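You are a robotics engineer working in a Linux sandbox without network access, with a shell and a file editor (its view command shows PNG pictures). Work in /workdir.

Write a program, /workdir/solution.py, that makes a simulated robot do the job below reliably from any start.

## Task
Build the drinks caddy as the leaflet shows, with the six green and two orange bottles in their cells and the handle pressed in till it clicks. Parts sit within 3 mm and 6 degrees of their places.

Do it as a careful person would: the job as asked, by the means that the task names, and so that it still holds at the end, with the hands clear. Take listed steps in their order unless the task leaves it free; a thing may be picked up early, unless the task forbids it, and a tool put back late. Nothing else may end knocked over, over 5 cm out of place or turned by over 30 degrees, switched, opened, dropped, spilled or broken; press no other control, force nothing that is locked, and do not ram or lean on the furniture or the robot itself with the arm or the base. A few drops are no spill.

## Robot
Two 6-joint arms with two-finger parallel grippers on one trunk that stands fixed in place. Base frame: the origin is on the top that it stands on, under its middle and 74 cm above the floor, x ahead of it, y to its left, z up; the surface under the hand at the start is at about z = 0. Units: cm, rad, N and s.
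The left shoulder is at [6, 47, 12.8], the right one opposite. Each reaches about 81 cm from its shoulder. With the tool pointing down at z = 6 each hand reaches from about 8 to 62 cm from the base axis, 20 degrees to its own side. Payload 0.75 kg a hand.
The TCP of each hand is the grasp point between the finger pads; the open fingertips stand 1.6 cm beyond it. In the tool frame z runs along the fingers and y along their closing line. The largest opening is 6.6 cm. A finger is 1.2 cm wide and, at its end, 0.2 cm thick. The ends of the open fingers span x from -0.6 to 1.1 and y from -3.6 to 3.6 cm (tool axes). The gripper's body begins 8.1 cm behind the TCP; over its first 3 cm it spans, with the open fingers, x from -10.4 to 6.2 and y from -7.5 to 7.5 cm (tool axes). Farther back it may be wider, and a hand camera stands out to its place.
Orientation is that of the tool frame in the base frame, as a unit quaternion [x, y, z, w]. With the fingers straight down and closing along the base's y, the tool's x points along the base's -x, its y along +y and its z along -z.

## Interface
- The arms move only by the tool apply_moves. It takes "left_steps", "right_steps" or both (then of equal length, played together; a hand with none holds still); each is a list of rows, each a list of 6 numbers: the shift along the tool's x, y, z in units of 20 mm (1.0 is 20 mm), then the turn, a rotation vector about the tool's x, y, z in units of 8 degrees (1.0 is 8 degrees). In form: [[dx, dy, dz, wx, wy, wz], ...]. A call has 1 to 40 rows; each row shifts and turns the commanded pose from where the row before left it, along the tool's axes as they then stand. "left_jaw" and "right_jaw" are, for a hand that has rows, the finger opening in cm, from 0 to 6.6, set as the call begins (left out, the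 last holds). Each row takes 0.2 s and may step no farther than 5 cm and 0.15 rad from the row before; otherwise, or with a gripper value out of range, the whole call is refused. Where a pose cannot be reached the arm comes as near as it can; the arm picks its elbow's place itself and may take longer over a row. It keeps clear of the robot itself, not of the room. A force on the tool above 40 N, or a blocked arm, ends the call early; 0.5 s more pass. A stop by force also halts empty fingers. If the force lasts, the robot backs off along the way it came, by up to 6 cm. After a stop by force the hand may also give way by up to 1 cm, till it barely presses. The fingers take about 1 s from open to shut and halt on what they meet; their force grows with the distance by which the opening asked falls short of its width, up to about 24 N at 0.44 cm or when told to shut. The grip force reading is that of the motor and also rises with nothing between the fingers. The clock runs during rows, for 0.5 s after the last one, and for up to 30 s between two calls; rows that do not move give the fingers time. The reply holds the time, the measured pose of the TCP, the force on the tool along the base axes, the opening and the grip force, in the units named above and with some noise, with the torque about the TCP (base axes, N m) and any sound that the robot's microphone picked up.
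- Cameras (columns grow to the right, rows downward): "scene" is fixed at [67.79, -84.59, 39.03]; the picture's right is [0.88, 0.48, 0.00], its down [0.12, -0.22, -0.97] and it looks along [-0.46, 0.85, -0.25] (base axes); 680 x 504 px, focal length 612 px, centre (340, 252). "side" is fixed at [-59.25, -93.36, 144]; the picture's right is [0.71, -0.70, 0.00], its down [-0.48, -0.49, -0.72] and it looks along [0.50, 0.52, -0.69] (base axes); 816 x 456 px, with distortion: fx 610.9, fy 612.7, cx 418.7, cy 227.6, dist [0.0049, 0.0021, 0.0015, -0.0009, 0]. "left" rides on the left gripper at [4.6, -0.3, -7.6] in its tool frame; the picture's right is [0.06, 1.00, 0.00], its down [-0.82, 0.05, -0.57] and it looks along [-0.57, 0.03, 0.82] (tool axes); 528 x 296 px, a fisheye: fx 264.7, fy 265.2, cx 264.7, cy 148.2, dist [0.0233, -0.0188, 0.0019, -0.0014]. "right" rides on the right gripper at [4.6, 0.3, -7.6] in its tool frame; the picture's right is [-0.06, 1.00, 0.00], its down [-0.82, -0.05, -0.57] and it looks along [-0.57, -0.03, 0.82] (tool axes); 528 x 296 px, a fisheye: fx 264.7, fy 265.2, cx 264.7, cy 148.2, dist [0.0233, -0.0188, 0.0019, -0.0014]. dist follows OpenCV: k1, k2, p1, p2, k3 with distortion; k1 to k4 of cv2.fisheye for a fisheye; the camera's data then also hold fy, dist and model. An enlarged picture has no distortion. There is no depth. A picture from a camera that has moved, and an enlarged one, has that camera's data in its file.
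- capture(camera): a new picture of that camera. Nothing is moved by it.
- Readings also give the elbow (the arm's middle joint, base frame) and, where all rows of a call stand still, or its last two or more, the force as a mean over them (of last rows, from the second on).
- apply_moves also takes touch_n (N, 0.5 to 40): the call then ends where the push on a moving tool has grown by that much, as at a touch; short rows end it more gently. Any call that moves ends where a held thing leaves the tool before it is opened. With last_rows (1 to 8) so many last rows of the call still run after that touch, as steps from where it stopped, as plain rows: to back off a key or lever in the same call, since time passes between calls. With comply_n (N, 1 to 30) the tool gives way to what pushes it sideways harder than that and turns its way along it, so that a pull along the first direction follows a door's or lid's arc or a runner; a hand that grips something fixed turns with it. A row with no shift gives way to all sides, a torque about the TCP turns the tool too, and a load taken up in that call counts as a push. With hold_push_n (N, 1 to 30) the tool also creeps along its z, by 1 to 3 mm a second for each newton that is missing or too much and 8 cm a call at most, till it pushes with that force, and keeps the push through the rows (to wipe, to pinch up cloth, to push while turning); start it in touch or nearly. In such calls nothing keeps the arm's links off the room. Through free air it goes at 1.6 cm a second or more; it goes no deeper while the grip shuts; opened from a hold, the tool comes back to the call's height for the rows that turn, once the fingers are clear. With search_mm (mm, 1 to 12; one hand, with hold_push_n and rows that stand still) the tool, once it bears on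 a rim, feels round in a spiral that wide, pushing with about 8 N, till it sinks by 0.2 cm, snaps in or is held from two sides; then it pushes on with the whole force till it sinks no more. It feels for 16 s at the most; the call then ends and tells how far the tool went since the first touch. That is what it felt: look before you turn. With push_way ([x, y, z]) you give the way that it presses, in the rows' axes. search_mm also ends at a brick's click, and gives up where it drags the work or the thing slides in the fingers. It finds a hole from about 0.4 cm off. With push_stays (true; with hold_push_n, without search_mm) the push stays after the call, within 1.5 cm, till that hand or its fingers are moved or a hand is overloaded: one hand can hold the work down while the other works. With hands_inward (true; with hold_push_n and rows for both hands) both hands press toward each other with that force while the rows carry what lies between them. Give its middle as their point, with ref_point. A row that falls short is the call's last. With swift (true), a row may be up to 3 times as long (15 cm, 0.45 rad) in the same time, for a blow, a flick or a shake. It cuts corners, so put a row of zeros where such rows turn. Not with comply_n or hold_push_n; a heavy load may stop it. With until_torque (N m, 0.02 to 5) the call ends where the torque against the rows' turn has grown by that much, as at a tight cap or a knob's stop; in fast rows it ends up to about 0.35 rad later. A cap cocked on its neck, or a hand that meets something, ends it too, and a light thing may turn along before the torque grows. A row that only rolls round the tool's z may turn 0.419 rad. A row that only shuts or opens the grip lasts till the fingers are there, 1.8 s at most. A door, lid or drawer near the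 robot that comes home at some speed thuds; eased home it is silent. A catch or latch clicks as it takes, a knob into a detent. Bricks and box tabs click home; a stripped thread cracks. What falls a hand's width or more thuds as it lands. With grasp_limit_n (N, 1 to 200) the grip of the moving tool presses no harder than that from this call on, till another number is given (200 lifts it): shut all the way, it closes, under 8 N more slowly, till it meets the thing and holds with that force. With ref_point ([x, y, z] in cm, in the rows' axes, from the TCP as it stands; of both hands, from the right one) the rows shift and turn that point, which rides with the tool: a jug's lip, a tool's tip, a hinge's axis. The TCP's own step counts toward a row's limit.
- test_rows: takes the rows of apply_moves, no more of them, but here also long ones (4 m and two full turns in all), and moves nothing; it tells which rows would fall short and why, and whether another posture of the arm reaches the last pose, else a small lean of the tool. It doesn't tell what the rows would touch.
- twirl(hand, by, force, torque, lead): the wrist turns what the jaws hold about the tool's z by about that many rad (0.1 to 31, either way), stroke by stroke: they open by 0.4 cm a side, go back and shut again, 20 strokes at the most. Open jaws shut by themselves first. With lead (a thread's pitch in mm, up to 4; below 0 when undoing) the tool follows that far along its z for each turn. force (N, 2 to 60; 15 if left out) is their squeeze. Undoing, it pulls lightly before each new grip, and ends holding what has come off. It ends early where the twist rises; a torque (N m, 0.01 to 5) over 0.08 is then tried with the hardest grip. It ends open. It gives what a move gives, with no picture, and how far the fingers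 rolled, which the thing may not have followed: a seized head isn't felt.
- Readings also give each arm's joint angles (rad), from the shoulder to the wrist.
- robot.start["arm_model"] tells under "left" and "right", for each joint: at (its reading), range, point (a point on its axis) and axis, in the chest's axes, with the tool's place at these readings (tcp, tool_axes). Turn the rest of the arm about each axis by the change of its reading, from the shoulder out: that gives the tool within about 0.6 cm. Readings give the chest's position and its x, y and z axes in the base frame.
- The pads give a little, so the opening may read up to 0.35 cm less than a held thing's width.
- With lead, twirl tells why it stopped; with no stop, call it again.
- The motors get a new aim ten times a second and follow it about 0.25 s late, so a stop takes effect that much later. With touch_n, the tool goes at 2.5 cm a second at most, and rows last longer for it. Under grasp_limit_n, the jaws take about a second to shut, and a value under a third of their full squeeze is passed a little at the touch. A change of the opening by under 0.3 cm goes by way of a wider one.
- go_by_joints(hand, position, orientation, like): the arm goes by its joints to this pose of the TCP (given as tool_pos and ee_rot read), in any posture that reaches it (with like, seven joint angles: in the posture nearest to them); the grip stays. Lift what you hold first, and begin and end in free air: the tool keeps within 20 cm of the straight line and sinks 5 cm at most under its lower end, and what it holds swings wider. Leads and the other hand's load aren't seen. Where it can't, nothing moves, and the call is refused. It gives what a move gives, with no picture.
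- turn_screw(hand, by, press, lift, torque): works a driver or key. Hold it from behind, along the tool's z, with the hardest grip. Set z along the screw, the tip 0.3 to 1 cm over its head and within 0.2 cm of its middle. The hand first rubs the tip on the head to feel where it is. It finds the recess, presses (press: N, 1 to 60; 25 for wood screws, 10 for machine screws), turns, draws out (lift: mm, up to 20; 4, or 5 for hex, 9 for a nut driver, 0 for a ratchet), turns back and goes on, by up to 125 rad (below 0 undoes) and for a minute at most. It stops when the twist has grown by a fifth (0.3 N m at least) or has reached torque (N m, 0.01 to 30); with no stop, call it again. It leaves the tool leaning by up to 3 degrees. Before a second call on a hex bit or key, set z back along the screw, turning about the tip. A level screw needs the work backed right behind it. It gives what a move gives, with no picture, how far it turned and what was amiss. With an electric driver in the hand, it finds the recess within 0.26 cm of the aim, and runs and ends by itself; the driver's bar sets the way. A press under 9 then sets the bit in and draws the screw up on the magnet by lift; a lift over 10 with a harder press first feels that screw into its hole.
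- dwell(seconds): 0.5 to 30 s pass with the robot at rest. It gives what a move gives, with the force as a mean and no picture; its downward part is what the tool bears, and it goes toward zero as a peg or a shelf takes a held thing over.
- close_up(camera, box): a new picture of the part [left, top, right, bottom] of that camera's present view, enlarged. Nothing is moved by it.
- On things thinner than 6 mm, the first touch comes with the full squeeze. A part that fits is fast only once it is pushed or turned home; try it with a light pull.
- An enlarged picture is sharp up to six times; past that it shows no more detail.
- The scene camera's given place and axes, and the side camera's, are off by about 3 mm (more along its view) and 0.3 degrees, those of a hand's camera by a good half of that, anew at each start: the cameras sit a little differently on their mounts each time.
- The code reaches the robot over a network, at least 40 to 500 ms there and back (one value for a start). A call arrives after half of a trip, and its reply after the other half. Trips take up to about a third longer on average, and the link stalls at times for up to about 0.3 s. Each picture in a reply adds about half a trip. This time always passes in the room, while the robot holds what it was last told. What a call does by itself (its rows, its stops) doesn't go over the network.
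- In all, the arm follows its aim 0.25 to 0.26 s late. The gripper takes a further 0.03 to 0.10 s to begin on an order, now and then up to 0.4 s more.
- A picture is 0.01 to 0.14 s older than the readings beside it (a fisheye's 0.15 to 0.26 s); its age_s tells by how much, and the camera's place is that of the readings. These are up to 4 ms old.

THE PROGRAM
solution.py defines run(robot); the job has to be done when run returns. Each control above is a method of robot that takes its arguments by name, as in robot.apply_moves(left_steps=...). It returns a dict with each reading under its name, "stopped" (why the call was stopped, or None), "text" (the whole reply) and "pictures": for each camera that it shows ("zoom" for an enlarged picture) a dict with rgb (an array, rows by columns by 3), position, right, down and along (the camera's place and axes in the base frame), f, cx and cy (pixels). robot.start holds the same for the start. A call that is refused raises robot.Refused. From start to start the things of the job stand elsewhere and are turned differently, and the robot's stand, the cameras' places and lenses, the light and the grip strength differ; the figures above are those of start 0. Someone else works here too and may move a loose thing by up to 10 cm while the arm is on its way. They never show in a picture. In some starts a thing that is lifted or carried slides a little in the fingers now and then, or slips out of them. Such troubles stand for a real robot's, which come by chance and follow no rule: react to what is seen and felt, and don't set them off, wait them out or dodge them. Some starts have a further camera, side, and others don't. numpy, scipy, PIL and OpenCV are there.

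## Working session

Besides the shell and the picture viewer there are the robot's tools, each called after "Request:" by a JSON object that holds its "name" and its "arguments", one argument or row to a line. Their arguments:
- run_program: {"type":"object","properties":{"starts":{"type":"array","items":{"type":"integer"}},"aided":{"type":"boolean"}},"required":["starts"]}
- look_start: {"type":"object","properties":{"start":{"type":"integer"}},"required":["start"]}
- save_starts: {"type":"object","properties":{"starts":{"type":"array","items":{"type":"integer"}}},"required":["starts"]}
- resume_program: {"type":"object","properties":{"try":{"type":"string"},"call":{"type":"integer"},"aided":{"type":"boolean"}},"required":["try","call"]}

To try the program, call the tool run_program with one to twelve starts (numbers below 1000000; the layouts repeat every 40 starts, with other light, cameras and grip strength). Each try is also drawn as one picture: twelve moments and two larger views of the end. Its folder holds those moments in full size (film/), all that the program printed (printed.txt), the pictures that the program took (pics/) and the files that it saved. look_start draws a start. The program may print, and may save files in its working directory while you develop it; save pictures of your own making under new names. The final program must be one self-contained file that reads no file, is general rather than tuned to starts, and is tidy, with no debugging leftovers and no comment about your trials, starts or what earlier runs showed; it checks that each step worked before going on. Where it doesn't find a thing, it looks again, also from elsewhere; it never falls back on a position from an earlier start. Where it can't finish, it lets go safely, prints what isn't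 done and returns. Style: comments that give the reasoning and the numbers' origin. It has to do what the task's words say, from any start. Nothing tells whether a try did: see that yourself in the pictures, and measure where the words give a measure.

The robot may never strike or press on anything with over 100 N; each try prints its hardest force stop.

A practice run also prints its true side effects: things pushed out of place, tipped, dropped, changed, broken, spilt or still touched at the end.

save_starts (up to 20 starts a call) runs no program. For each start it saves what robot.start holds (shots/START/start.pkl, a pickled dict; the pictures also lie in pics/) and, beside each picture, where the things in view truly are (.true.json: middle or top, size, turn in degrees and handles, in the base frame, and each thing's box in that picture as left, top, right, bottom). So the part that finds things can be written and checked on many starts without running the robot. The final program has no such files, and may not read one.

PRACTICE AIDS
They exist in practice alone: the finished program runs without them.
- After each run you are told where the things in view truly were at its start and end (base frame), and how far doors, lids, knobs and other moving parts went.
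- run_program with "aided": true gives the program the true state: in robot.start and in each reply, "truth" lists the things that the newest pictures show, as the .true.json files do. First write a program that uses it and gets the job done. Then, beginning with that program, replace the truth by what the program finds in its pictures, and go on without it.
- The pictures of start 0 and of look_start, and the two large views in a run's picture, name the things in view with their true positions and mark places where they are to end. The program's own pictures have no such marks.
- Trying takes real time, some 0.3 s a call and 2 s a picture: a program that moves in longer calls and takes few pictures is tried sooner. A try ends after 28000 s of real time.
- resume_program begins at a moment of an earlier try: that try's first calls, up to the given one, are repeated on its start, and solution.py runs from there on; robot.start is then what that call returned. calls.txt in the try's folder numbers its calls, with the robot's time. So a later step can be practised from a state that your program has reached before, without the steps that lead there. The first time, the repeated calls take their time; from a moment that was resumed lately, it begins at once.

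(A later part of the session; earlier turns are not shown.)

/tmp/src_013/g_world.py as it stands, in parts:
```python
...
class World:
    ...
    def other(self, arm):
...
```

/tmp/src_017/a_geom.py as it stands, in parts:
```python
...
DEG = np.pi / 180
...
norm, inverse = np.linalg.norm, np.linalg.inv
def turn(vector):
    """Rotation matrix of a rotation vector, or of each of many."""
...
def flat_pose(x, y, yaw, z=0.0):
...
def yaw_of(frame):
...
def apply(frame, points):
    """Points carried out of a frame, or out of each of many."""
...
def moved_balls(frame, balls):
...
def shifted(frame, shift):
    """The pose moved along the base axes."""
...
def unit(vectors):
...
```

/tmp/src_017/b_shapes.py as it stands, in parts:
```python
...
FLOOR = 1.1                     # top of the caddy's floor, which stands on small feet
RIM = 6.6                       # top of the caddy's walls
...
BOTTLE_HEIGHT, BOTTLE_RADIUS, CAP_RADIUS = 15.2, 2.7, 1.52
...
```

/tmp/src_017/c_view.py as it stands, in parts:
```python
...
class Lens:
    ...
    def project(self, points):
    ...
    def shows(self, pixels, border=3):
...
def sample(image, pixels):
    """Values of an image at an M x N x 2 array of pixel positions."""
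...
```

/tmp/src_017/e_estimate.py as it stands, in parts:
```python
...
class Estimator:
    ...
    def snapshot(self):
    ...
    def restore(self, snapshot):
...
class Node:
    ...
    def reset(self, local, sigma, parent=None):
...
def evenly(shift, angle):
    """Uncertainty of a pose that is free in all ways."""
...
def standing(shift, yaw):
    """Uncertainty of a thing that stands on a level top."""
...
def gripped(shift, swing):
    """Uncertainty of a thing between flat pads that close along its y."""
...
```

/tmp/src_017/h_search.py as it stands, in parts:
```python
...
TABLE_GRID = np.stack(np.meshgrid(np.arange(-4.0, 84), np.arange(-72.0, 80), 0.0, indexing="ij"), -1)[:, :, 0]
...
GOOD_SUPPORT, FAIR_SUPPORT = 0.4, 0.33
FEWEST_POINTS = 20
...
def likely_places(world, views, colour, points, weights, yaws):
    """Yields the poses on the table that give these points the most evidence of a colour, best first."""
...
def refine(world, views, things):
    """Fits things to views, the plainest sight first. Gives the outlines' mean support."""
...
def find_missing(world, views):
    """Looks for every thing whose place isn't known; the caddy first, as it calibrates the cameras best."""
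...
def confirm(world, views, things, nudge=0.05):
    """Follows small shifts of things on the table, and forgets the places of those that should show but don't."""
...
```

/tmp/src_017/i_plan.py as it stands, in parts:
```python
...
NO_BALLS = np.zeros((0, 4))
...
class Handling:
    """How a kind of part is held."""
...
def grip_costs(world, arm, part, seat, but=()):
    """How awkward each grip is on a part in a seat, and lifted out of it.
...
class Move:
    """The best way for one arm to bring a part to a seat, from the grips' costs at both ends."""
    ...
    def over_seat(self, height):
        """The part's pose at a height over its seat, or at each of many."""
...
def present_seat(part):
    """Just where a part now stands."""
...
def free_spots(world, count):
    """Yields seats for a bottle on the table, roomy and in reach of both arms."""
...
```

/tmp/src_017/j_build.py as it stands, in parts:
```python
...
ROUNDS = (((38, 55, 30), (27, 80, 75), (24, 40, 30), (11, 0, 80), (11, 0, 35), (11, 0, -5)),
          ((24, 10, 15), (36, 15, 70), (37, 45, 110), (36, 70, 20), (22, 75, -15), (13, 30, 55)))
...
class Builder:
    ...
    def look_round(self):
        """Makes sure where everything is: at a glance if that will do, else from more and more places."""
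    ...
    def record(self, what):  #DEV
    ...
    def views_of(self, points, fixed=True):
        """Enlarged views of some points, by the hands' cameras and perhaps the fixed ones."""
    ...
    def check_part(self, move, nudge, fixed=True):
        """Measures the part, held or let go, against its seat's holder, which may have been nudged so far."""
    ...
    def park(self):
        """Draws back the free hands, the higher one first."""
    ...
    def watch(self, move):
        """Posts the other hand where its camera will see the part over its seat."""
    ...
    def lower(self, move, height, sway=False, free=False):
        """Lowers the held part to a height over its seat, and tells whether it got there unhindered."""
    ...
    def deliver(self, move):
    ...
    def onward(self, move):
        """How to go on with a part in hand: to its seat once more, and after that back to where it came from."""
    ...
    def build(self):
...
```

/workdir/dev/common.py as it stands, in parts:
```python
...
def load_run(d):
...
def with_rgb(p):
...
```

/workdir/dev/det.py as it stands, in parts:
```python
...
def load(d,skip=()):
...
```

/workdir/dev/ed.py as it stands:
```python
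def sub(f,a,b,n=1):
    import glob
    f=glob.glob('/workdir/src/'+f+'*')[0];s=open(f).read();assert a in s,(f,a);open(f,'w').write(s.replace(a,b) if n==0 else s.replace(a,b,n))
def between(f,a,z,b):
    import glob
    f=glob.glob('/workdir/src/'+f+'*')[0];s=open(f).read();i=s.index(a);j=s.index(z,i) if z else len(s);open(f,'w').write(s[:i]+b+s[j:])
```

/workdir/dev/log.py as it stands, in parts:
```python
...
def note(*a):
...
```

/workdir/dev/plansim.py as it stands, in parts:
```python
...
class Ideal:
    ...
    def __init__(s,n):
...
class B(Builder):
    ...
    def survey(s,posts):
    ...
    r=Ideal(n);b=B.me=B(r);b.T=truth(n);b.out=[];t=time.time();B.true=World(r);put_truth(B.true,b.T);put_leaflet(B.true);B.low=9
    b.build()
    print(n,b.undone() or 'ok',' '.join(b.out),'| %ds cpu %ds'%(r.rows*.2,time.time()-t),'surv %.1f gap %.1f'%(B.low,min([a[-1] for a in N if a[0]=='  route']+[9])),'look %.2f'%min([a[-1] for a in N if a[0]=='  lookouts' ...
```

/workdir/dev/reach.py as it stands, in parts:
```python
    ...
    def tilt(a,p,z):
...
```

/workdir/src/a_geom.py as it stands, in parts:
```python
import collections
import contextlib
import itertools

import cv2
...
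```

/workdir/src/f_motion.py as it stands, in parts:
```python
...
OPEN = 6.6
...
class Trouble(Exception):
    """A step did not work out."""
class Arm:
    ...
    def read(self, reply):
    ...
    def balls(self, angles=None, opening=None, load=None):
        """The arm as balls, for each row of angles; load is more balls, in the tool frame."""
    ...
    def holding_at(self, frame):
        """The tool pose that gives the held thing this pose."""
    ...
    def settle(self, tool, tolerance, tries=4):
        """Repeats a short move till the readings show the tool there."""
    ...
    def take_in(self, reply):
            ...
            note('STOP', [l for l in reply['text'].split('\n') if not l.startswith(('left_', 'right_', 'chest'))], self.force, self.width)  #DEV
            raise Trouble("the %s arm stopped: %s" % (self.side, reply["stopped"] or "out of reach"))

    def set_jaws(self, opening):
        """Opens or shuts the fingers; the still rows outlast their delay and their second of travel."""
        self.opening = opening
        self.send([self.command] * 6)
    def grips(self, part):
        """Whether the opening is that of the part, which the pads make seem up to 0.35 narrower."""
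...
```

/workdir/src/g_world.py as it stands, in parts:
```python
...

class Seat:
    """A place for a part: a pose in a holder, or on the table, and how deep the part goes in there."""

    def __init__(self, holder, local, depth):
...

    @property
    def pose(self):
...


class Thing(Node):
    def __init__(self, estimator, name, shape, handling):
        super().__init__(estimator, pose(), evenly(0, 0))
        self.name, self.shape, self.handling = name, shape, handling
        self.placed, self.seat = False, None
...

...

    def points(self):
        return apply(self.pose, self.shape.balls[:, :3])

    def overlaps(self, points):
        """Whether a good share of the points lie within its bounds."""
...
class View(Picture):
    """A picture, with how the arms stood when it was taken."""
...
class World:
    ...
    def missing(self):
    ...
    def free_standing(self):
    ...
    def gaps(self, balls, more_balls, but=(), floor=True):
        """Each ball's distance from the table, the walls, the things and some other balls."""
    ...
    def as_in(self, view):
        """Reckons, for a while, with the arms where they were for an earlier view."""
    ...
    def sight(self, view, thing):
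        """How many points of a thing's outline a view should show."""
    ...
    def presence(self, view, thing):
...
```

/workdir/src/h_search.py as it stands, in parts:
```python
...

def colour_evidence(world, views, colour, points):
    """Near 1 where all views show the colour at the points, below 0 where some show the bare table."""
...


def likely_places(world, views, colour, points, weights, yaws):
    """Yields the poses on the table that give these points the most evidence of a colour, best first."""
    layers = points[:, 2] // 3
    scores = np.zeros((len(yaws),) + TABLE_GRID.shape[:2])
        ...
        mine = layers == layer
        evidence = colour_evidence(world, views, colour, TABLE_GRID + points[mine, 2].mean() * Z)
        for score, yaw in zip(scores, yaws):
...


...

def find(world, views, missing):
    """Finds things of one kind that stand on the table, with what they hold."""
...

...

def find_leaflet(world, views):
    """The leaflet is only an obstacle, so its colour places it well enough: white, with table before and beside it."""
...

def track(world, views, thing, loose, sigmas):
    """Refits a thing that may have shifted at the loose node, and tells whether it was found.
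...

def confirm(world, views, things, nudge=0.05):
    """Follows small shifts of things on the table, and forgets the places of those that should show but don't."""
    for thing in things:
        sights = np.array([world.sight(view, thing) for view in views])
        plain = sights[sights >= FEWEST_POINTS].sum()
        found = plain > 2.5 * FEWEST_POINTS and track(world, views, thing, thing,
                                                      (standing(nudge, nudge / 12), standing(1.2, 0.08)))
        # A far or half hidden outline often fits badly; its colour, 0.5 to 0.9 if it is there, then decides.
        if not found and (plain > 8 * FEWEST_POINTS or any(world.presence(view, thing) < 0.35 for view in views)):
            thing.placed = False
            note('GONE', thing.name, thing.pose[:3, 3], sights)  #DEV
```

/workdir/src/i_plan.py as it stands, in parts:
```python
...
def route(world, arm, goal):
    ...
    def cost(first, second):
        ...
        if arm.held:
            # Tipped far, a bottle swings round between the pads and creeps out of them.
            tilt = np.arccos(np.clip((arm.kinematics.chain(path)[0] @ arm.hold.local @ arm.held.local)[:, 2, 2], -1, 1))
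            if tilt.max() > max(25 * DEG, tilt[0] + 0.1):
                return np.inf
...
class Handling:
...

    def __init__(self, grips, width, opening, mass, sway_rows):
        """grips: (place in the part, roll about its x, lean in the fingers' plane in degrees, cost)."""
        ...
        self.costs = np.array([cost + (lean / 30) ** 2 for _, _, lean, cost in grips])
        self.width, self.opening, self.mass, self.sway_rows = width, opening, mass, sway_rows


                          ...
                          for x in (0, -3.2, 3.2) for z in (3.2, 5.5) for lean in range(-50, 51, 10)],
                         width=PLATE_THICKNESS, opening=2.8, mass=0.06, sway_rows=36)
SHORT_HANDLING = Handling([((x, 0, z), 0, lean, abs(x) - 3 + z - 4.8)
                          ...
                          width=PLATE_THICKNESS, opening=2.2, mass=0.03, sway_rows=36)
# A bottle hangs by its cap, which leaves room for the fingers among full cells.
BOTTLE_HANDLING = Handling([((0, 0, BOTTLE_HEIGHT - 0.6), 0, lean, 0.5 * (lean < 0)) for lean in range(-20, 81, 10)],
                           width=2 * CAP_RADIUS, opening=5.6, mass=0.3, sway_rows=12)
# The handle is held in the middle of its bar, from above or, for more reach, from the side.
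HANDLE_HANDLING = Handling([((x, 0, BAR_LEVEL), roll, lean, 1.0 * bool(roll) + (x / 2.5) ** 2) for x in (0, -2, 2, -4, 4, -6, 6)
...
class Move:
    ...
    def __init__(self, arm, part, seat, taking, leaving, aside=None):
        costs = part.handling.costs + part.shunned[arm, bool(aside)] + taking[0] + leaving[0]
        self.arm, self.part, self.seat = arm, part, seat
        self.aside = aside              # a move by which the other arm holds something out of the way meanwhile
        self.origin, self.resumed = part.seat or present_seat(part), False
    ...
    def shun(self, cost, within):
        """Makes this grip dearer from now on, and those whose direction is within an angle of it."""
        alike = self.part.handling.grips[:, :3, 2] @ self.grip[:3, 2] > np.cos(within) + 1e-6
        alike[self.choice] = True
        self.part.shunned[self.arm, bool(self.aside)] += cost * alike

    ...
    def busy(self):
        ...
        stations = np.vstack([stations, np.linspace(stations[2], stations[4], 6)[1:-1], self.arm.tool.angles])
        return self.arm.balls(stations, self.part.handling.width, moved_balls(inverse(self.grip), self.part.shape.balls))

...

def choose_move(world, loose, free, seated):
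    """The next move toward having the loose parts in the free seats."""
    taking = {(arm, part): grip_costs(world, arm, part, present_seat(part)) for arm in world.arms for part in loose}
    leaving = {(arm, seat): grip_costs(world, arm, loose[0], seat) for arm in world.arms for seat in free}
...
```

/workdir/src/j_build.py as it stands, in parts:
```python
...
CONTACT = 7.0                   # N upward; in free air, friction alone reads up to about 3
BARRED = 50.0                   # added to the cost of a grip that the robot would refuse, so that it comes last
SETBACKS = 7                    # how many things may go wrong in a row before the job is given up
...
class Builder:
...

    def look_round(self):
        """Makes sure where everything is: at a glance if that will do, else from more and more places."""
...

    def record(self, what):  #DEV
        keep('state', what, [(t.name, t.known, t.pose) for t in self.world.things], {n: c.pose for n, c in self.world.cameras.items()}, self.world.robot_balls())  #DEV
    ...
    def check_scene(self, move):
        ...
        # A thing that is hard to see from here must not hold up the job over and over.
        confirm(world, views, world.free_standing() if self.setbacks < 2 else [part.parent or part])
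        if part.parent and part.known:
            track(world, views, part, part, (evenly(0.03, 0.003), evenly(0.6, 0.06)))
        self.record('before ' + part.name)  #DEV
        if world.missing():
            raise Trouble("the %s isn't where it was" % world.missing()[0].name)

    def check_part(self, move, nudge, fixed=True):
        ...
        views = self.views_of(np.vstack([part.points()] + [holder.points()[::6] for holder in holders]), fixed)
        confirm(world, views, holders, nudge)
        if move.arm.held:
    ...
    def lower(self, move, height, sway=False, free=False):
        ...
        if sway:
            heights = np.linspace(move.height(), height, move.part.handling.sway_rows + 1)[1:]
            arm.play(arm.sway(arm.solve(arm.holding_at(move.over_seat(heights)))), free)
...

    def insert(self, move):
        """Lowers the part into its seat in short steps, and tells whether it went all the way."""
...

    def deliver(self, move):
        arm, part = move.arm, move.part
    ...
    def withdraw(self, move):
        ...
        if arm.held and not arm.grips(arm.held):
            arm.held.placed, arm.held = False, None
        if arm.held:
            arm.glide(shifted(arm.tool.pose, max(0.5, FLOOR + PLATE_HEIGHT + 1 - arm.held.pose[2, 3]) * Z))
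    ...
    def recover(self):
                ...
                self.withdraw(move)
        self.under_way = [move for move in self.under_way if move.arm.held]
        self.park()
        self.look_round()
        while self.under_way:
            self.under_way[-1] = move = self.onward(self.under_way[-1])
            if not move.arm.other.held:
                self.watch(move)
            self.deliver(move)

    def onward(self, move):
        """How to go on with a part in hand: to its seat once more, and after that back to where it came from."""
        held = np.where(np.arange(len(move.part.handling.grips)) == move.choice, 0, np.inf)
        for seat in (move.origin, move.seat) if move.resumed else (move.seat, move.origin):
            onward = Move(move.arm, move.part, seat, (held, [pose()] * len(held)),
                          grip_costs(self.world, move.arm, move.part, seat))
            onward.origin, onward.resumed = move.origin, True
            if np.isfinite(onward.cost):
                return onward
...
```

```bash
cd /workdir; cat > /tmp/e.py <<'EOF'
import sys;sys.path.insert(0,'dev')
from ed import *
sub('a_','import contextlib\n','import contextlib\nimport functools\n')
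# ---- motion
sub('f_','''            raise Trouble("the %s arm stopped: %s" % (self.side, reply["stopped"] or "out of reach"))
''','''            raise Trouble("the %s arm stopped: %s" % (self.side, reply["stopped"] or "out of reach"))
        if self.held and not self.opening and not self.grips(self.held):
            note('STOP left the tool (width)', self.width)  #DEV
            raise Trouble("the %s has slipped out of the fingers" % self.held.name)
''')
# ---- world
sub('g_','''

class Seat:''','''# A bottle that has fallen over, from the spot of the table under its middle.
LYING = pose((-BOTTLE_HEIGHT / 2, 0, BOTTLE_RADIUS), turn(90 * DEG * Y))


class Seat:''')
between('g_','        self.name, self.shape, self.handling = name','    def points(self)','''        self.name, self.shape, self.usual_handling = name, shape, handling
        self.placed, self.seat, self.lying = False, None, False
        self.near_seats = []                            # where it may have dropped in, once it has slipped
        self.shunned = collections.defaultdict(float)   # for each way of taking it, what its grips cost extra

    @property
    def known(self):
        return self.placed and (not self.parent or self.parent.known)

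    @property
    def handling(self):
        return LYING_HANDLING if self.lying else self.usual_handling

    def resting(self, shift, yaw):
        """Its uncertainty on the table; on its side, its x and z have changed places."""
        return standing(shift, yaw)[[2, 1, 0, 5, 4, 3]] if self.lying else standing(shift, yaw)

    def put(self, local, sigma, parent=None):
        self.reset(local, sigma, parent)
        self.placed, self.seat = True, None

    def put_on_table(self, place, lying):
        self.lying = lying
        self.put(place @ LYING if lying else place, self.resting(1.2, 5 * DEG))    # as far as colours can tell

    def put_in(self, seat, turning=pose(), doubt=0.0):
        play = np.array((0.15, 0.08, 0.03, 0.02, 0.004, 0.008))                     # that of a plate in a slot
        self.put(seat.local @ turning, play + doubt, seat.holder)
        self.seat, self.lying = seat, False

''')
# ---- search
between('h_','def find(world, views, missing):','def find_leaflet','''def best_fit(world, views, things, guesses, least=FAIR_SUPPORT):
    """Fits things from each of some guesses, keeps the best fit, and tells whether there was one.

    A guess is a function that sets up the filter; a later one is believed only where it fits clearly better.
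    """
    before = after = world.estimator.snapshot()
    for guess in guesses:
        world.estimator.restore(before)
        guess()
        support = refine(world, views, things)
        note('  fit', things[0].name, guess.func.__name__, support, things[0].pose[:3, 3], things[0].pose[:3, 2])  #DEV
        if support > least:
            least, after = support + 0.06, world.estimator.snapshot()
    world.estimator.restore(after)
    return after is not before


def find(world, views, missing, lying=False):
    """Finds things of one kind on the table, with what they hold."""
    shape, contents = missing[0].shape, world.contents(missing[0])
    points = np.vstack([shape.balls[:, :3]] + [apply(part.local, part.shape.balls[:, :3])
                                               for part in contents if part.shape.colour == shape.colour])
    attitude, period, ways = (LYING, 2 * np.pi, (0, np.pi)) if lying else (pose(), shape.period, (0,))
    # Of the turns that look the same, a thing that was seen before keeps the nearest.
    yaws = yaw_of(missing[0].pose) + np.arange(-period / 2, period / 2, 6 * DEG)
    places = likely_places(world, views, shape.colour, apply(attitude, points), np.ones(len(points)), yaws)
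    failures = 0

    def is_free(frame):
        others = world.known([world.leaflet, missing[0], *contents])
        return not any(thing.overlaps(apply(frame, points)) for thing in others)

    while missing and failures < 6:
        place = next(places, None)
        if place is None:
            break
        if not is_free(place @ attitude):
            continue
        before = world.estimator.snapshot()
        guesses = [functools.partial(missing[0].put_on_table, place @ flat_pose(0, 0, way), lying) for way in ways]
        if best_fit(world, views, missing[:1] + contents, guesses) and is_free(missing[0].pose):
            missing.pop(0)
        else:
            world.estimator.restore(before)
            failures += 1


''')
between('h_','def track(world','def confirm','''def find_fallen(world, views):
    """Looks for missing parts where they would be after a mishap: on their sides, or askew in a seat."""
    for bottles in (world.greens, world.oranges):
        if not all(bottle.placed for bottle in bottles):
            find(world, views, [bottle for bottle in bottles if not bottle.placed], lying=True)
    for part in world.missing():
        if not part.placed:
            best_fit(world, views, [part], [functools.partial(part.put_in, seat, doubt=doubt)
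                                            for doubt in (gripped(0.3, 0.02), gripped(2.0, 0.15))
                                            for seat in part.near_seats if seat.holder and seat.holder.known],
                     GOOD_SUPPORT)


def track(world, views, thing, loose, sigmas):
    """Refits a thing that may have shifted at the loose node, by wider and wider sigmas."""
    return best_fit(world, views, [thing], [functools.partial(loose.loosen, sigma) for sigma in sigmas])


''')
between('h_','def confirm',None,'''def confirm(world, views, things, nudge=0.05):
    """Follows small shifts of things on the table, and forgets the places of those that should show but don't."""
    for thing in things:
        sights = np.array([world.sight(view, thing) for view in views])
        plain = sights[sights >= FEWEST_POINTS].sum()
        found = plain > 2.5 * FEWEST_POINTS and track(world, views, thing, thing,
                                                      (thing.resting(nudge, nudge / 12), thing.resting(1.2, 0.08)))
        # A far or half hidden outline often fits badly; its colour, 0.5 to 0.9 if it is there, then decides.
        if not found and (plain > 8 * FEWEST_POINTS or any(world.presence(view, thing) < 0.35 for view in views)):
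            thing.placed = False
            note('GONE', thing.name, thing.pose[:3, 3], sights)  #DEV


def insist(world, views, things, nudge=0.05):
    """Confirms things that the work can't go on without."""
    confirm(world, views, things, nudge)
    for thing in things:
        if not thing.known:
            raise Trouble("the %s isn't where it was" % thing.name)
''')
# ---- plan
sub('i_','''            # Tipped far, a bottle swings round between the pads and creeps out of them.
''','')
sub('i_','max(25 * DEG, tilt[0] + 0.1)','max(arm.held.handling.tilt, tilt[0] + 0.1)')
sub('i_','def __init__(self, grips, width, opening, mass, sway_rows):','def __init__(self, grips, width, opening, mass, sway_rows=36, tilt=np.pi):')
sub('i_','''        self.width, self.opening, self.mass, self.sway_rows = width, opening, mass, sway_rows
''','''        self.width, self.opening, self.mass = width, opening, mass
        self.sway_rows = sway_rows      # how long it feels for a seat's mouth
        self.tilt = tilt                # how far it may tip on its way
''')
sub('i_',', sway_rows=36)',')',0)
between('i_','# A bottle hangs by its cap','# The handle is held','''# A bottle hangs by its cap, which leaves room for the fingers among full cells. The more they lean, the lower
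# they can hold it without meeting its shoulder. Tipped far, it would swing round between the pads.
BOTTLE_HANDLING = Handling([((0, 0, BOTTLE_HEIGHT - 0.6 - 0.4 * np.sin(lean * DEG) ** 2), 0, lean, 0.5 * (lean < 0))
                            for lean in range(-20, 81, 10)],
                           width=2 * CAP_RADIUS, opening=5.6, mass=0.3, sway_rows=12, tilt=25 * DEG)
# A fallen one is held by its body, near its centre of weight, to be stood up.
LYING_HANDLING = Handling([((0, 0, z), 0, lean, abs(z - 6.5)) for z in (4.5, 6.5, 8.5)
                           for lean in (-70, -60, -50, -40, 40, 50, 60, 70, 80)],
                          width=2 * BOTTLE_RADIUS, opening=OPEN, mass=0.3)
''')
sub('i_','''        costs = part.handling.costs + part.shunned[arm, bool(aside)] + taking[0] + leaving[0]
        self.arm, self.part, self.seat = arm, part, seat
''','''        self.arm, self.part, self.seat, self.handling = arm, part, seat, part.handling
        self.way = arm, part.handling, bool(aside)
        costs = part.handling.costs + part.shunned[self.way] + taking[0] + leaving[0]
''')
sub('i_','alike = self.part.handling.grips','alike = self.handling.grips')
sub('i_','self.part.shunned[self.arm, bool(self.aside)] +=','self.part.shunned[self.way] +=')
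sub('i_','self.part.handling.width','self.handling.width')
sub('i_','''def choose_move(world, loose, free, seated):
    """The next move toward having the loose parts in the free seats."""
''','''def rightings(world, fallen):
    """Moves that stand a fallen bottle up on a free spot."""
    taking = {(arm, part): grip_costs(world, arm, part, present_seat(part)) for arm in world.arms for part in fallen}
    for spot, ((arm, part), costs) in itertools.product(free_spots(world, 16), taking.items()):
        yield Move(arm, part, spot, costs, grip_costs(world, arm, part, spot))


def choose_move(world, loose, free, seated):
    """The next move toward having the loose parts in the free seats."""
    fallen, loose = [part for part in loose if part.lying], [part for part in loose if not part.lying]
    if fallen:
        move = min(rightings(world, fallen), key=by_cost)
        if np.isfinite(move.cost):
            return move
        if not loose:
            raise Trouble("no arm can stand the %s up" % move.part.name)
''')
# ---- build
between('j_','    def look_round(self):','    def record(','''    def look_round(self, views):
        """Adds to some views till it is sure where everything is: a glance, then looks from more and more places."""
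        world = self.world
        for posts in ((),) * bool(world.known()) + ROUNDS:
            views = views + self.survey(posts)
            confirm(world, views, world.free_standing())
            find_missing(world, views)
            if self.steps:
                find_fallen(world, views)
            self.record('survey')  #DEV
            if not world.missing():
                return

''')
sub('j_','''        confirm(world, views, world.free_standing() if self.setbacks < 2 else [part.parent or part])
        if part.parent and part.known:
''','''        insist(world, views, world.free_standing() if self.setbacks < 2 else [part.parent or part])
        if part.parent:
''')
sub('j_','''        if world.missing():
            raise Trouble("the %s isn't where it was" % world.missing()[0].name)
''','',0)
sub('j_','confirm(world, views, holders, nudge)','insist(world, views, holders, nudge)')
between('j_','    def insert(self, move):','    def deliver','''    def descend(self, move):
        """Lowers the part into its seat in short steps, till it is down or something holds it up."""
        arm, part, depth = move.arm, move.part, move.seat.depth
        for height in (depth + 2.0, depth + 1.1, depth + 0.4):
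            self.lower(move, height, free=True)
        # The slots have less play than the arm has error, so the part sways till it is past every rim.
        mouth = np.arange(depth - 0.5, max(min(depth, RIM - FLOOR) - 1.7, 0.3), -0.8)
        if not all(self.lower(move, height, sway=True) for height in mouth):
            return
        if part.handling is not BOTTLE_HANDLING:
            # A long part that catches at one end pivots in the fingers, with too little force to be felt.
            self.check_part(move, 0.1, fixed=False)
            if part.pose[2, 2] < np.cos(3 * DEG):
                return
        if not all(self.lower(move, height) for height in np.arange(0.4, move.height() - 0.4, 1.1)[::-1]):
            return
        if part.handling is BOTTLE_HANDLING:
            arm.settle(arm.holding_at(move.over_seat(0.35)), 0.12, tries=2)     # a cell has 2 mm of play each way
        for height in (0.0, -0.3, -0.6, -0.9):
            if not self.lower(move, height) or move.height() < 0.12:
                return

    def press_home(self, move):
        """Presses the handle in; its catches take at 5 to 15 N, and 10 N after the click make sure of both."""
        arm = move.arm
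        with contextlib.suppress(Trouble):
            for depth in np.arange(0.5, 3.8, 0.4):
                if arm.force[2] > (10 if arm.clicked else 25):
                    break
                self.lower(move, -depth)
            self.lower(move, max(move.height(), 0.0))
        return arm.clicked

    def insert(self, move):
        """Brings the hovering part home, and tells whether it got there."""
        move.arm.clicked = False
        self.descend(move)
        if move.height() > SEATED:
            self.check_part(move, 0.1, fixed=False)     # it may be down all the same, having slid in the fingers
        if move.part is self.world.handle and move.seat.holder is self.world.caddy:
            return (move.arm.clicked or move.height() < 2 * SEATED) and self.press_home(move)
        return move.height() < SEATED

''')
sub('j_','BARRED = 50.0','SEATED = 0.35                   # a part that is no higher than this over its seat is let go\nBARRED = 50.0')
sub('j_','''            arm.held.placed, arm.held = False, None
''','''            arm.held.placed, arm.held.near_seats, arm.held = False, [move.origin, move.seat], None
''')
sub('j_','move.part.handling.','move.handling.',0)
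between('j_','        self.under_way = [move for move in self.under_way if move.arm.held]','    def onward','''        self.under_way = [move for move in self.under_way if move.arm.held]
        views = [view for part in self.world.missing() for seat in part.near_seats
                 for view in self.views_of(apply(seat.pose, part.shape.balls[:, :3]))]
        self.park()
        self.look_round(views)
        while self.under_way:
            self.under_way[-1] = move = self.onward(self.under_way[-1])
            if not move.arm.other.held:
                self.watch(move)
            self.deliver(move)
        if self.world.missing():
            raise Trouble("the %s can't be found" % self.world.missing()[0].name)

''')
sub('j_','''            if np.isfinite(onward.cost):''','''            if np.isfinite(onward.cost) and (not seat.holder or seat.holder.known):''')
EOF
python3 /tmp/e.py; cat dev/states.py; sed -i 's/b.build()/b.build()/' dev/plansim.py; export OMP_NUM_THREADS=1; (python3 dev/plansim.py 10 17 & python3 dev/plansim.py 12 3; wait) | cut -c1-200
```

```text
"""Rebuilds the world and the views at each recorded state of a run."""
from common import *
def states(run,want):
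    L=load_run(run);Kp=pickle.load(open(run+'/kept.pkl','rb'))
    class R: start=dict(L[0][2],pictures={k:with_rgb(v) for k,v in L[0][2]['pictures'].items()})
    w=World(R);ST=[k for k in Kp if k[1]=='state']
    for n,a,r in L[1:ST[0][0]+1]:
        if n=='capture': w.cameras[a['camera']].learn_tint(with_rgb(list(r['pictures'].values())[0]))
    for st in ST:
        if not want(st): continue
        i=c=st[0]
        for t,(n,kn,P) in zip(w.things,st[3]): t.put(P,evenly(.02,.001));t.placed=kn
        for n,cam in w.cameras.items(): cam.reset(st[4][n],evenly(.03,.001))
        w.robot_balls=lambda:st[5]
        while L[i-1][2]['pictures']: i-=1
        V=[]
        for i in range(i,c+1):
            p=list(L[i][2]['pictures'].values())[0]
            if 'file' not in p: continue
            V.append(View(with_rgb(p),w.cameras[L[i][1]['camera']],[a.tool.angles for a in w.arms]));V[-1].file=p['file']
        yield w,V,st,L
10 ok lL0:0 sL10:1 sL10:1 sL-10:0 gR40:4 gR30:3 gR30:2 gR40:2 gR30:3 gL30:4 oR40:4 oR20:3 hL-50:8 | 820s cpu 33s surv -6.8 gap -7.2 look -0.09
12 ok lL0:0 sL10:1 sL10:1 sL-10:0 gR50:7 gR40:3 gR40:4 gR20:2 gR30:2 gR30:3 oR30:3 oL50:5 hL-50:8 | 814s cpu 39s surv 3.1 gap 1.1 look -0.21
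17 ok lL0:0 sL10:0 sL10:0 sL10:0 gR40:3 gR30:2 gR30:2 gR30:2 gR30:1 gL30:3 oR40:4 oR30:1 hR-10:8 | 826s cpu 35s surv 3.1 gap 0.9 look -0.33
3 ok lL0:0 sL10:1 sL-10:0 sL10:1 gR30:2 gR30:3 gR30:3 gL20:1 gL30:3 >R50:13 gL20:2 oR50:5 oL40:3 hR-20:9 | 823s cpu 53s surv 3.1 gap 1.0 look -0.17
```

```bash
cd /workdir; cat dev/det.py; grep -n -E "TROUBLE|found\?" runs/017_start136/notes.txt | tail -42 | head -24 | cut -c1-120; ls runs/017_start136/pics | wc -l; ls runs/017_start136/pics | tail -2
```

```text
"""det.py [runs...] [-v] [-s]: the first survey's finding on recorded pictures"""
from common import *
from lay import truth
import common
class Fake:
    def __init__(s,start):
        s.start=dict(start);s.start['pictures']={k:with_rgb(v) for k,v in start['pictures'].items()}
def load(d,skip=()):
    L=load_run(d);w=World(Fake(L[0][2]));shots=[]
    for n,a,r in L[1:]:
        if n=='close_up': break
        if n in('apply_moves','go_by_joints'):
            if any(not s[1].arm for s in shots) and len(shots)>8: break
            for arm in w.arms: arm.read(r)
        elif n=='capture' and a['camera'] not in skip:
            p=with_rgb(list(r['pictures'].values())[0]);cam=w.cameras[a['camera']];cam.learn_tint(p)
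            shots.append((p,cam,[arm.tool.angles for arm in w.arms]))
    V=[View(*s) for s in shots]
    for v,s in zip(V,shots): v.file=s[0]['file']
    return w,V,truth(int(d.split('start')[1])%40)
def errors(w,T):
    o=[]
    for n,things in(('drinks',[w.caddy]),('caddy handle',[w.handle]),('long',[w.long]),('short',w.shorts),('lime',w.greens),('orange',w.oranges),('leaflet',[w.leaflet])):
        e=[min([norm(th.pose[:2,3]-t['centre'][:2]) for th in things if th.known]+[99]) for t in T if n in t['name']]
        if e: o.append('%s %.2f'%(n[-6:],max(e)))
    return ' '.join(o)
if __name__=='__main__':
    D=[a for a in sys.argv[1:] if 'runs' in a] or sorted(glob.glob('runs/010_*'))
    for d in D:
        N=[];common.note=print if '-v' in sys.argv else lambda *a:N.append(a)
        w,V,T=load(d,['side'] if '-s' in sys.argv else[]);t=time.time();find_missing(w,V)
        print(d,len(V),errors(w,T),w.leaflet.pose[:2,3],round(yaw_of(w.leaflet.pose)/DEG),'%.0fs'%(time.time()-t))
        print('    ',' '.join('%s%.2f'%(a[1][0],a[2]) for a in N if a[0]=='  found?'))
1063:[578]   found? green bottle 0.16 [21. 22.  0.] 30.50
1065:[578]   found? green bottle 0.00 [42. 33.  0.] 30.50
1070:[578]   found? green bottle 0.19 [19. 19.  0.] 30.50
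1071:[578] TROUBLE the green bottle can't be found
1083:[583]   found? green bottle 0.00 [36. 36.  0.] 30.55
1088:[583]   found? green bottle 0.14 [20. 21.  0.] 18.55
1091:[583]   found? green bottle 0.10 [39. 38.  0.] 30.55
1094:[583]   found? green bottle 0.00 [43. 35.  0.] 18.55
1096:[583]   found? green bottle 0.00 [33. 34.  0.] 30.55
1098:[583]   found? green bottle 0.06 [47. 39.  0.] 18.55
1120:[598]   found? green bottle 0.00 [41. 34.  0.] 16.78
1123:[598]   found? green bottle 0.00 [37. 35.  0.] 16.78
1126:[598]   found? green bottle 0.00 [40. 39.  0.] 16.78
1128:[598]   found? green bottle 0.16 [20. 21.  0.] 16.78
1132:[598]   found? green bottle 0.00 [43. 37.  0.] 16.78
1134:[598]   found? green bottle 0.07 [47. 39.  0.] 16.78
1158:[613]   found? green bottle 0.00 [39. 35.  0.] 16.42
1160:[613]   found? green bottle 0.00 [35. 36.  0.] 16.42
1163:[613]   found? green bottle 0.00 [40. 39.  0.] 16.42
1165:[613]   found? green bottle 0.18 [20. 21.  0.] 16.42
1173:[613]   found? green bottle 0.16 [42. 33.  0.] 16.42
1175:[613]   found? green bottle 0.01 [44. 39.  0.] 16.42
1176:[613] TROUBLE the green bottle can't be found
1188:[618]   found? green bottle 0.00 [35. 36.  0.] 16.92
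564
690_side.json
690_side.png
```

```bash
cd /workdir; cat > /tmp/e.py <<'EOF'
import sys;sys.path.insert(0,'dev')
from ed import *
between('h_','def colour_evidence','    layers = points','''def unexplained(world, view, colour):
    """A view's map of a colour, less the known things that have it."""
    suits = view.colours[colour].copy()
    with world.as_in(view):
        for thing in world.known():
            if thing.shape.colour == colour:
                balls = moved_balls(inverse(view.camera.pose) @ thing.pose, thing.shape.balls)
                balls = balls[balls[:, 2] > balls[:, 3]]
                radii = view.lens.focus[0] * (balls[:, 3] + 0.4) / norm(balls[:, :3], axis=1)
                for pixel, radius in zip(view.lens.project(balls[:, :3]), radii):
                    cv2.circle(suits, pixel.round().astype(int).tolist(), round(radius), 0, cv2.FILLED)
    return suits


def colour_evidence(world, maps, points):
    """Near 1 where the maps of all views show a colour at the points, below 0 where some show the bare table."""
    suits = bare = 0
    for view, colour_map in maps.items():
        with world.as_in(view):
            pixels = view.lens.project(apply(inverse(view.camera.pose), points))
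        shown = view.lens.shows(pixels)
        suits = suits + shown * sample(colour_map, pixels)
        bare = bare + shown * sample(view.colours["table"], pixels)
    return (suits - 2 * bare) / (suits + 2 * bare + 1)


def likely_places(world, views, colour, points, weights, yaws):
    """Yields the poses on the table that give these points the most evidence of a colour, best first."""
    maps = {view: unexplained(world, view, colour) for view in views}
''')
sub('h_','colour_evidence(world, views, colour, TABLE_GRID','colour_evidence(world, maps, TABLE_GRID')
EOF
python3 /tmp/e.py; sed -i "s/a\[1\]\[0\],a\[2\]) for a in N if a\[0\]=='  found?'/a[1][0],a[3]) for a in N if a[0]=='  fit'/" dev/det.py
cat > dev/refind.py <<'E'
"""refind.py RUN CALL: redoes the look round that follows that call, from the recorded pictures"""
from det import *
d,c=sys.argv[1],int(sys.argv[2]);common.note=lambda *a:None
w,V,T=load(d);find_missing(w,V);L=load_run(d)
ST=[k for k in pickle.load(open(d+'/kept.pkl','rb')) if k[1]=='state' and k[0]>c and k[2]=='survey'][:3]
for t,(n,kn,P) in zip(w.things,ST[0][3]):
    par=w.caddy if t is not w.caddy and 'bottle' not in t.name or P[2,3]>.5 else None
    t.put(inverse(par.pose)@P if par else P,evenly(.1,.003) if t is not w.caddy else standing(.4,.01),par);t.placed=kn
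common.note=lambda *a:print(*[round(x,2) if isinstance(x,(float,np.floating)) else x for x in a]) if 'loosen' not in a[2:3] else None
V=[]
for st in ST:
    for n,a,r in L[c:st[0]+1]:
        if n in('apply_moves','go_by_joints'):
            for arm in w.arms: arm.read(r)
        elif r['pictures']: V.append(View(with_rgb(list(r['pictures'].values())[0]),w.cameras[a['camera']],[arm.tool.angles for arm in w.arms]))
    c=st[0]+1;t=time.time();snap=w.estimator.snapshot()
    confirm(w,V,w.free_standing());find_missing(w,V);find_fallen(w,V)
    print('==',len(V),'views; missing',[t.name for t in w.missing()],[(apply(t.pose,t.shape.middle),t.pose[:3,2]) for t in w.things if t.lying],'%.0fs'%(time.time()-t))
    w.estimator.restore(snap)
E
export OMP_NUM_THREADS=1; python3 dev/refind.py runs/017_start136 468 | grep -v place | cut -c1-140
```

```text
  fit green bottle put_on_table 0.16 [20. 21.  0.] [0. 0. 1.]
  fit green bottle put_on_table 0.08 [23. 27.  0.] [0. 0. 1.]
  fit green bottle put_on_table 0.06 [24. 23.  0.] [0. 0. 1.]
  fit green bottle put_on_table 0.0 [70. 55.  0.] [0. 0. 1.]
  fit green bottle put_on_table 0.0 [68. 44.  0.] [0. 0. 1.]
  fit green bottle put_on_table 0.0 [67. 53.  0.] [0. 0. 1.]
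  fit green bottle put_on_table 0.34 [17.81 16.68  2.7 ] [ 0.44  0.9  -0.  ]
  fit green bottle put_on_table 0.24 [25.76 31.6   2.7 ] [-0.49 -0.87  0.  ]
== 4 views; missing [] [(array([21.17, 23.5 ,  2.7 ]), array([ 0.44,  0.9 , -0.  ]))] 1s
  fit green bottle put_on_table 0.17 [20. 21.  0.] [0. 0. 1.]
  fit green bottle put_on_table 0.12 [22. 24.  0.] [0. 0. 1.]
  fit green bottle put_on_table 0.07 [24. 27.  0.] [0. 0. 1.]
  fit green bottle put_on_table 0.0 [68. 44.  0.] [0. 0. 1.]
  fit green bottle put_on_table 0.0 [70. 57.  0.] [0. 0. 1.]
  fit green bottle put_on_table 0.0 [68. 54.  0.] [0. 0. 1.]
  fit green bottle put_on_table 0.41 [18.19 17.36  2.69] [ 0.43  0.9  -0.  ]
  fit green bottle put_on_table 0.27 [25.77 31.6   2.7 ] [-0.5  -0.87  0.  ]
== 12 views; missing [] [(array([21.49, 24.2 ,  2.69]), array([ 0.43,  0.9 , -0.  ]))] 3s
  fit green bottle put_on_table 0.18 [20. 20.  0.] [0. 0. 1.]
  fit green bottle put_on_table 0.14 [22. 23.  0.] [0. 0. 1.]
  fit green bottle put_on_table 0.07 [23. 27.  0.] [0. 0. 1.]
  fit green bottle put_on_table 0.0 [70. 57.  0.] [0. 0. 1.]
  fit green bottle put_on_table 0.0 [68. 54.  0.] [0. 0. 1.]
  fit green bottle put_on_table 0.0 [68. 44.  0.] [0. 0. 1.]
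  fit green bottle put_on_table 0.42 [18.21 17.38  2.69] [ 0.43  0.9  -0.  ]
  fit green bottle put_on_table 0.26 [24.03 30.97  2.7 ] [-0.4  -0.92  0.  ]
== 20 views; missing [] [(array([21.49, 24.24,  2.69]), array([ 0.43,  0.9 , -0.  ]))] 5s
```

```bash
cd /workdir; cat > dev/mkinject.py <<'E'
"""mkinject.py 'LAYOUT:ev,ev ...' -> /tmp/inject.py.  ev = KIND+N+WHAT: kind l/s/g/o/h, its Nth grip, what in lift|hover|cFRACTION|self|caddy|other"""
import sys,pickle
P={n:pickle.load(open(f'/workdir/shots/{n}/start.pkl','rb')) for n in range(40)}
plan={int(a.split(':')[0]):a.split(':')[1].split(',') for a in sys.argv[1].split()}
open('/tmp/inject.py','w').write('_POS=%r\n_PLAN=%r\n'%([list(P[n]['left_tool_pos'])+list(P[n]['right_tool_pos']) for n in range(40)],plan)+'''
_count=collections.Counter();_what=[None];_rng=np.random.default_rng(1)
def _drop(arm):
    held=arm.held;arm.held=None;arm.set_jaws(min(6.6,held.handling.width+0.6));arm.held=held;_what[0]=None
    note('INJECT drop',held.name,held.pose[:3,3]);raise Trouble('dropped on purpose')
_take,_play,_descend=Builder.take,Arm.play,Builder.descend
def _take2(s,move):
    st=s.world.robot.start;n=int(norm(np.array(_POS)-np.r_[st['left_tool_pos'],st['right_tool_pos']],axis=1).argmin())
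    k=move.part.name[0];_count[k]+=1
    what=next((e[2:] for e in _PLAN.get(n,[]) if e[:2]==k+str(_count[k])),None);_what[0]=None
    if what in('self','caddy','other'):
        t={'self':move.part.parent or move.part,'caddy':s.world.caddy,'other':s.world.oranges[0]}[what]
        own=[t]+s.world.contents(t)
        for _ in range(200):
            d=_rng.uniform(2,10)*unit(np.r_[_rng.normal(size=2),0]);P=shifted(t.local,d)
            if s.world.gaps(moved_balls(P,t.shape.balls),NO_BALLS,own,floor=False).min()>1: break
        t.local=P;note('INJECT shift',t.name,d)
    _take(s,move);_what[0]=what
    if what=='lift': _drop(move.arm)
def _play2(s,path,free=True):
    if s.held and _what[0] and _what[0][0]=='c' and _what[0]!='caddy':
        _play(s,path[:max(2,int(len(path)*float(_what[0][1:])))],False);_drop(s)
    _play(s,path,free)
def _descend2(s,move):
    if _what[0]=='hover': _drop(move.arm)
    _descend(s,move)
Builder.take,Arm.play,Builder.descend=_take2,_play2,_descend2
''')
E
python3 dev/mkinject.py '0:g1c0.2,g4c0.4 1:g2c0.3,o1c0.3 8:g1c0.5,o1c0.15 16:g3c0.25 5:s1lift,g2hover,h1lift 6:l1lift,g5hover,h1hover 7:s1self,g1self,g3caddy,g5other,o1self,h1self 9:l1caddy,g2self,g4self,h1caddy 17:s2hover,o1hover 10:l1hover,g1lift,g3lift,g5lift 3:g2c0.35 11:o2c0.4' && python3 dev/build.py dev /tmp/inject.py; rm -rf /tmp/src_018; cp -r src /tmp/src_018
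```

```text
2156 lines
```

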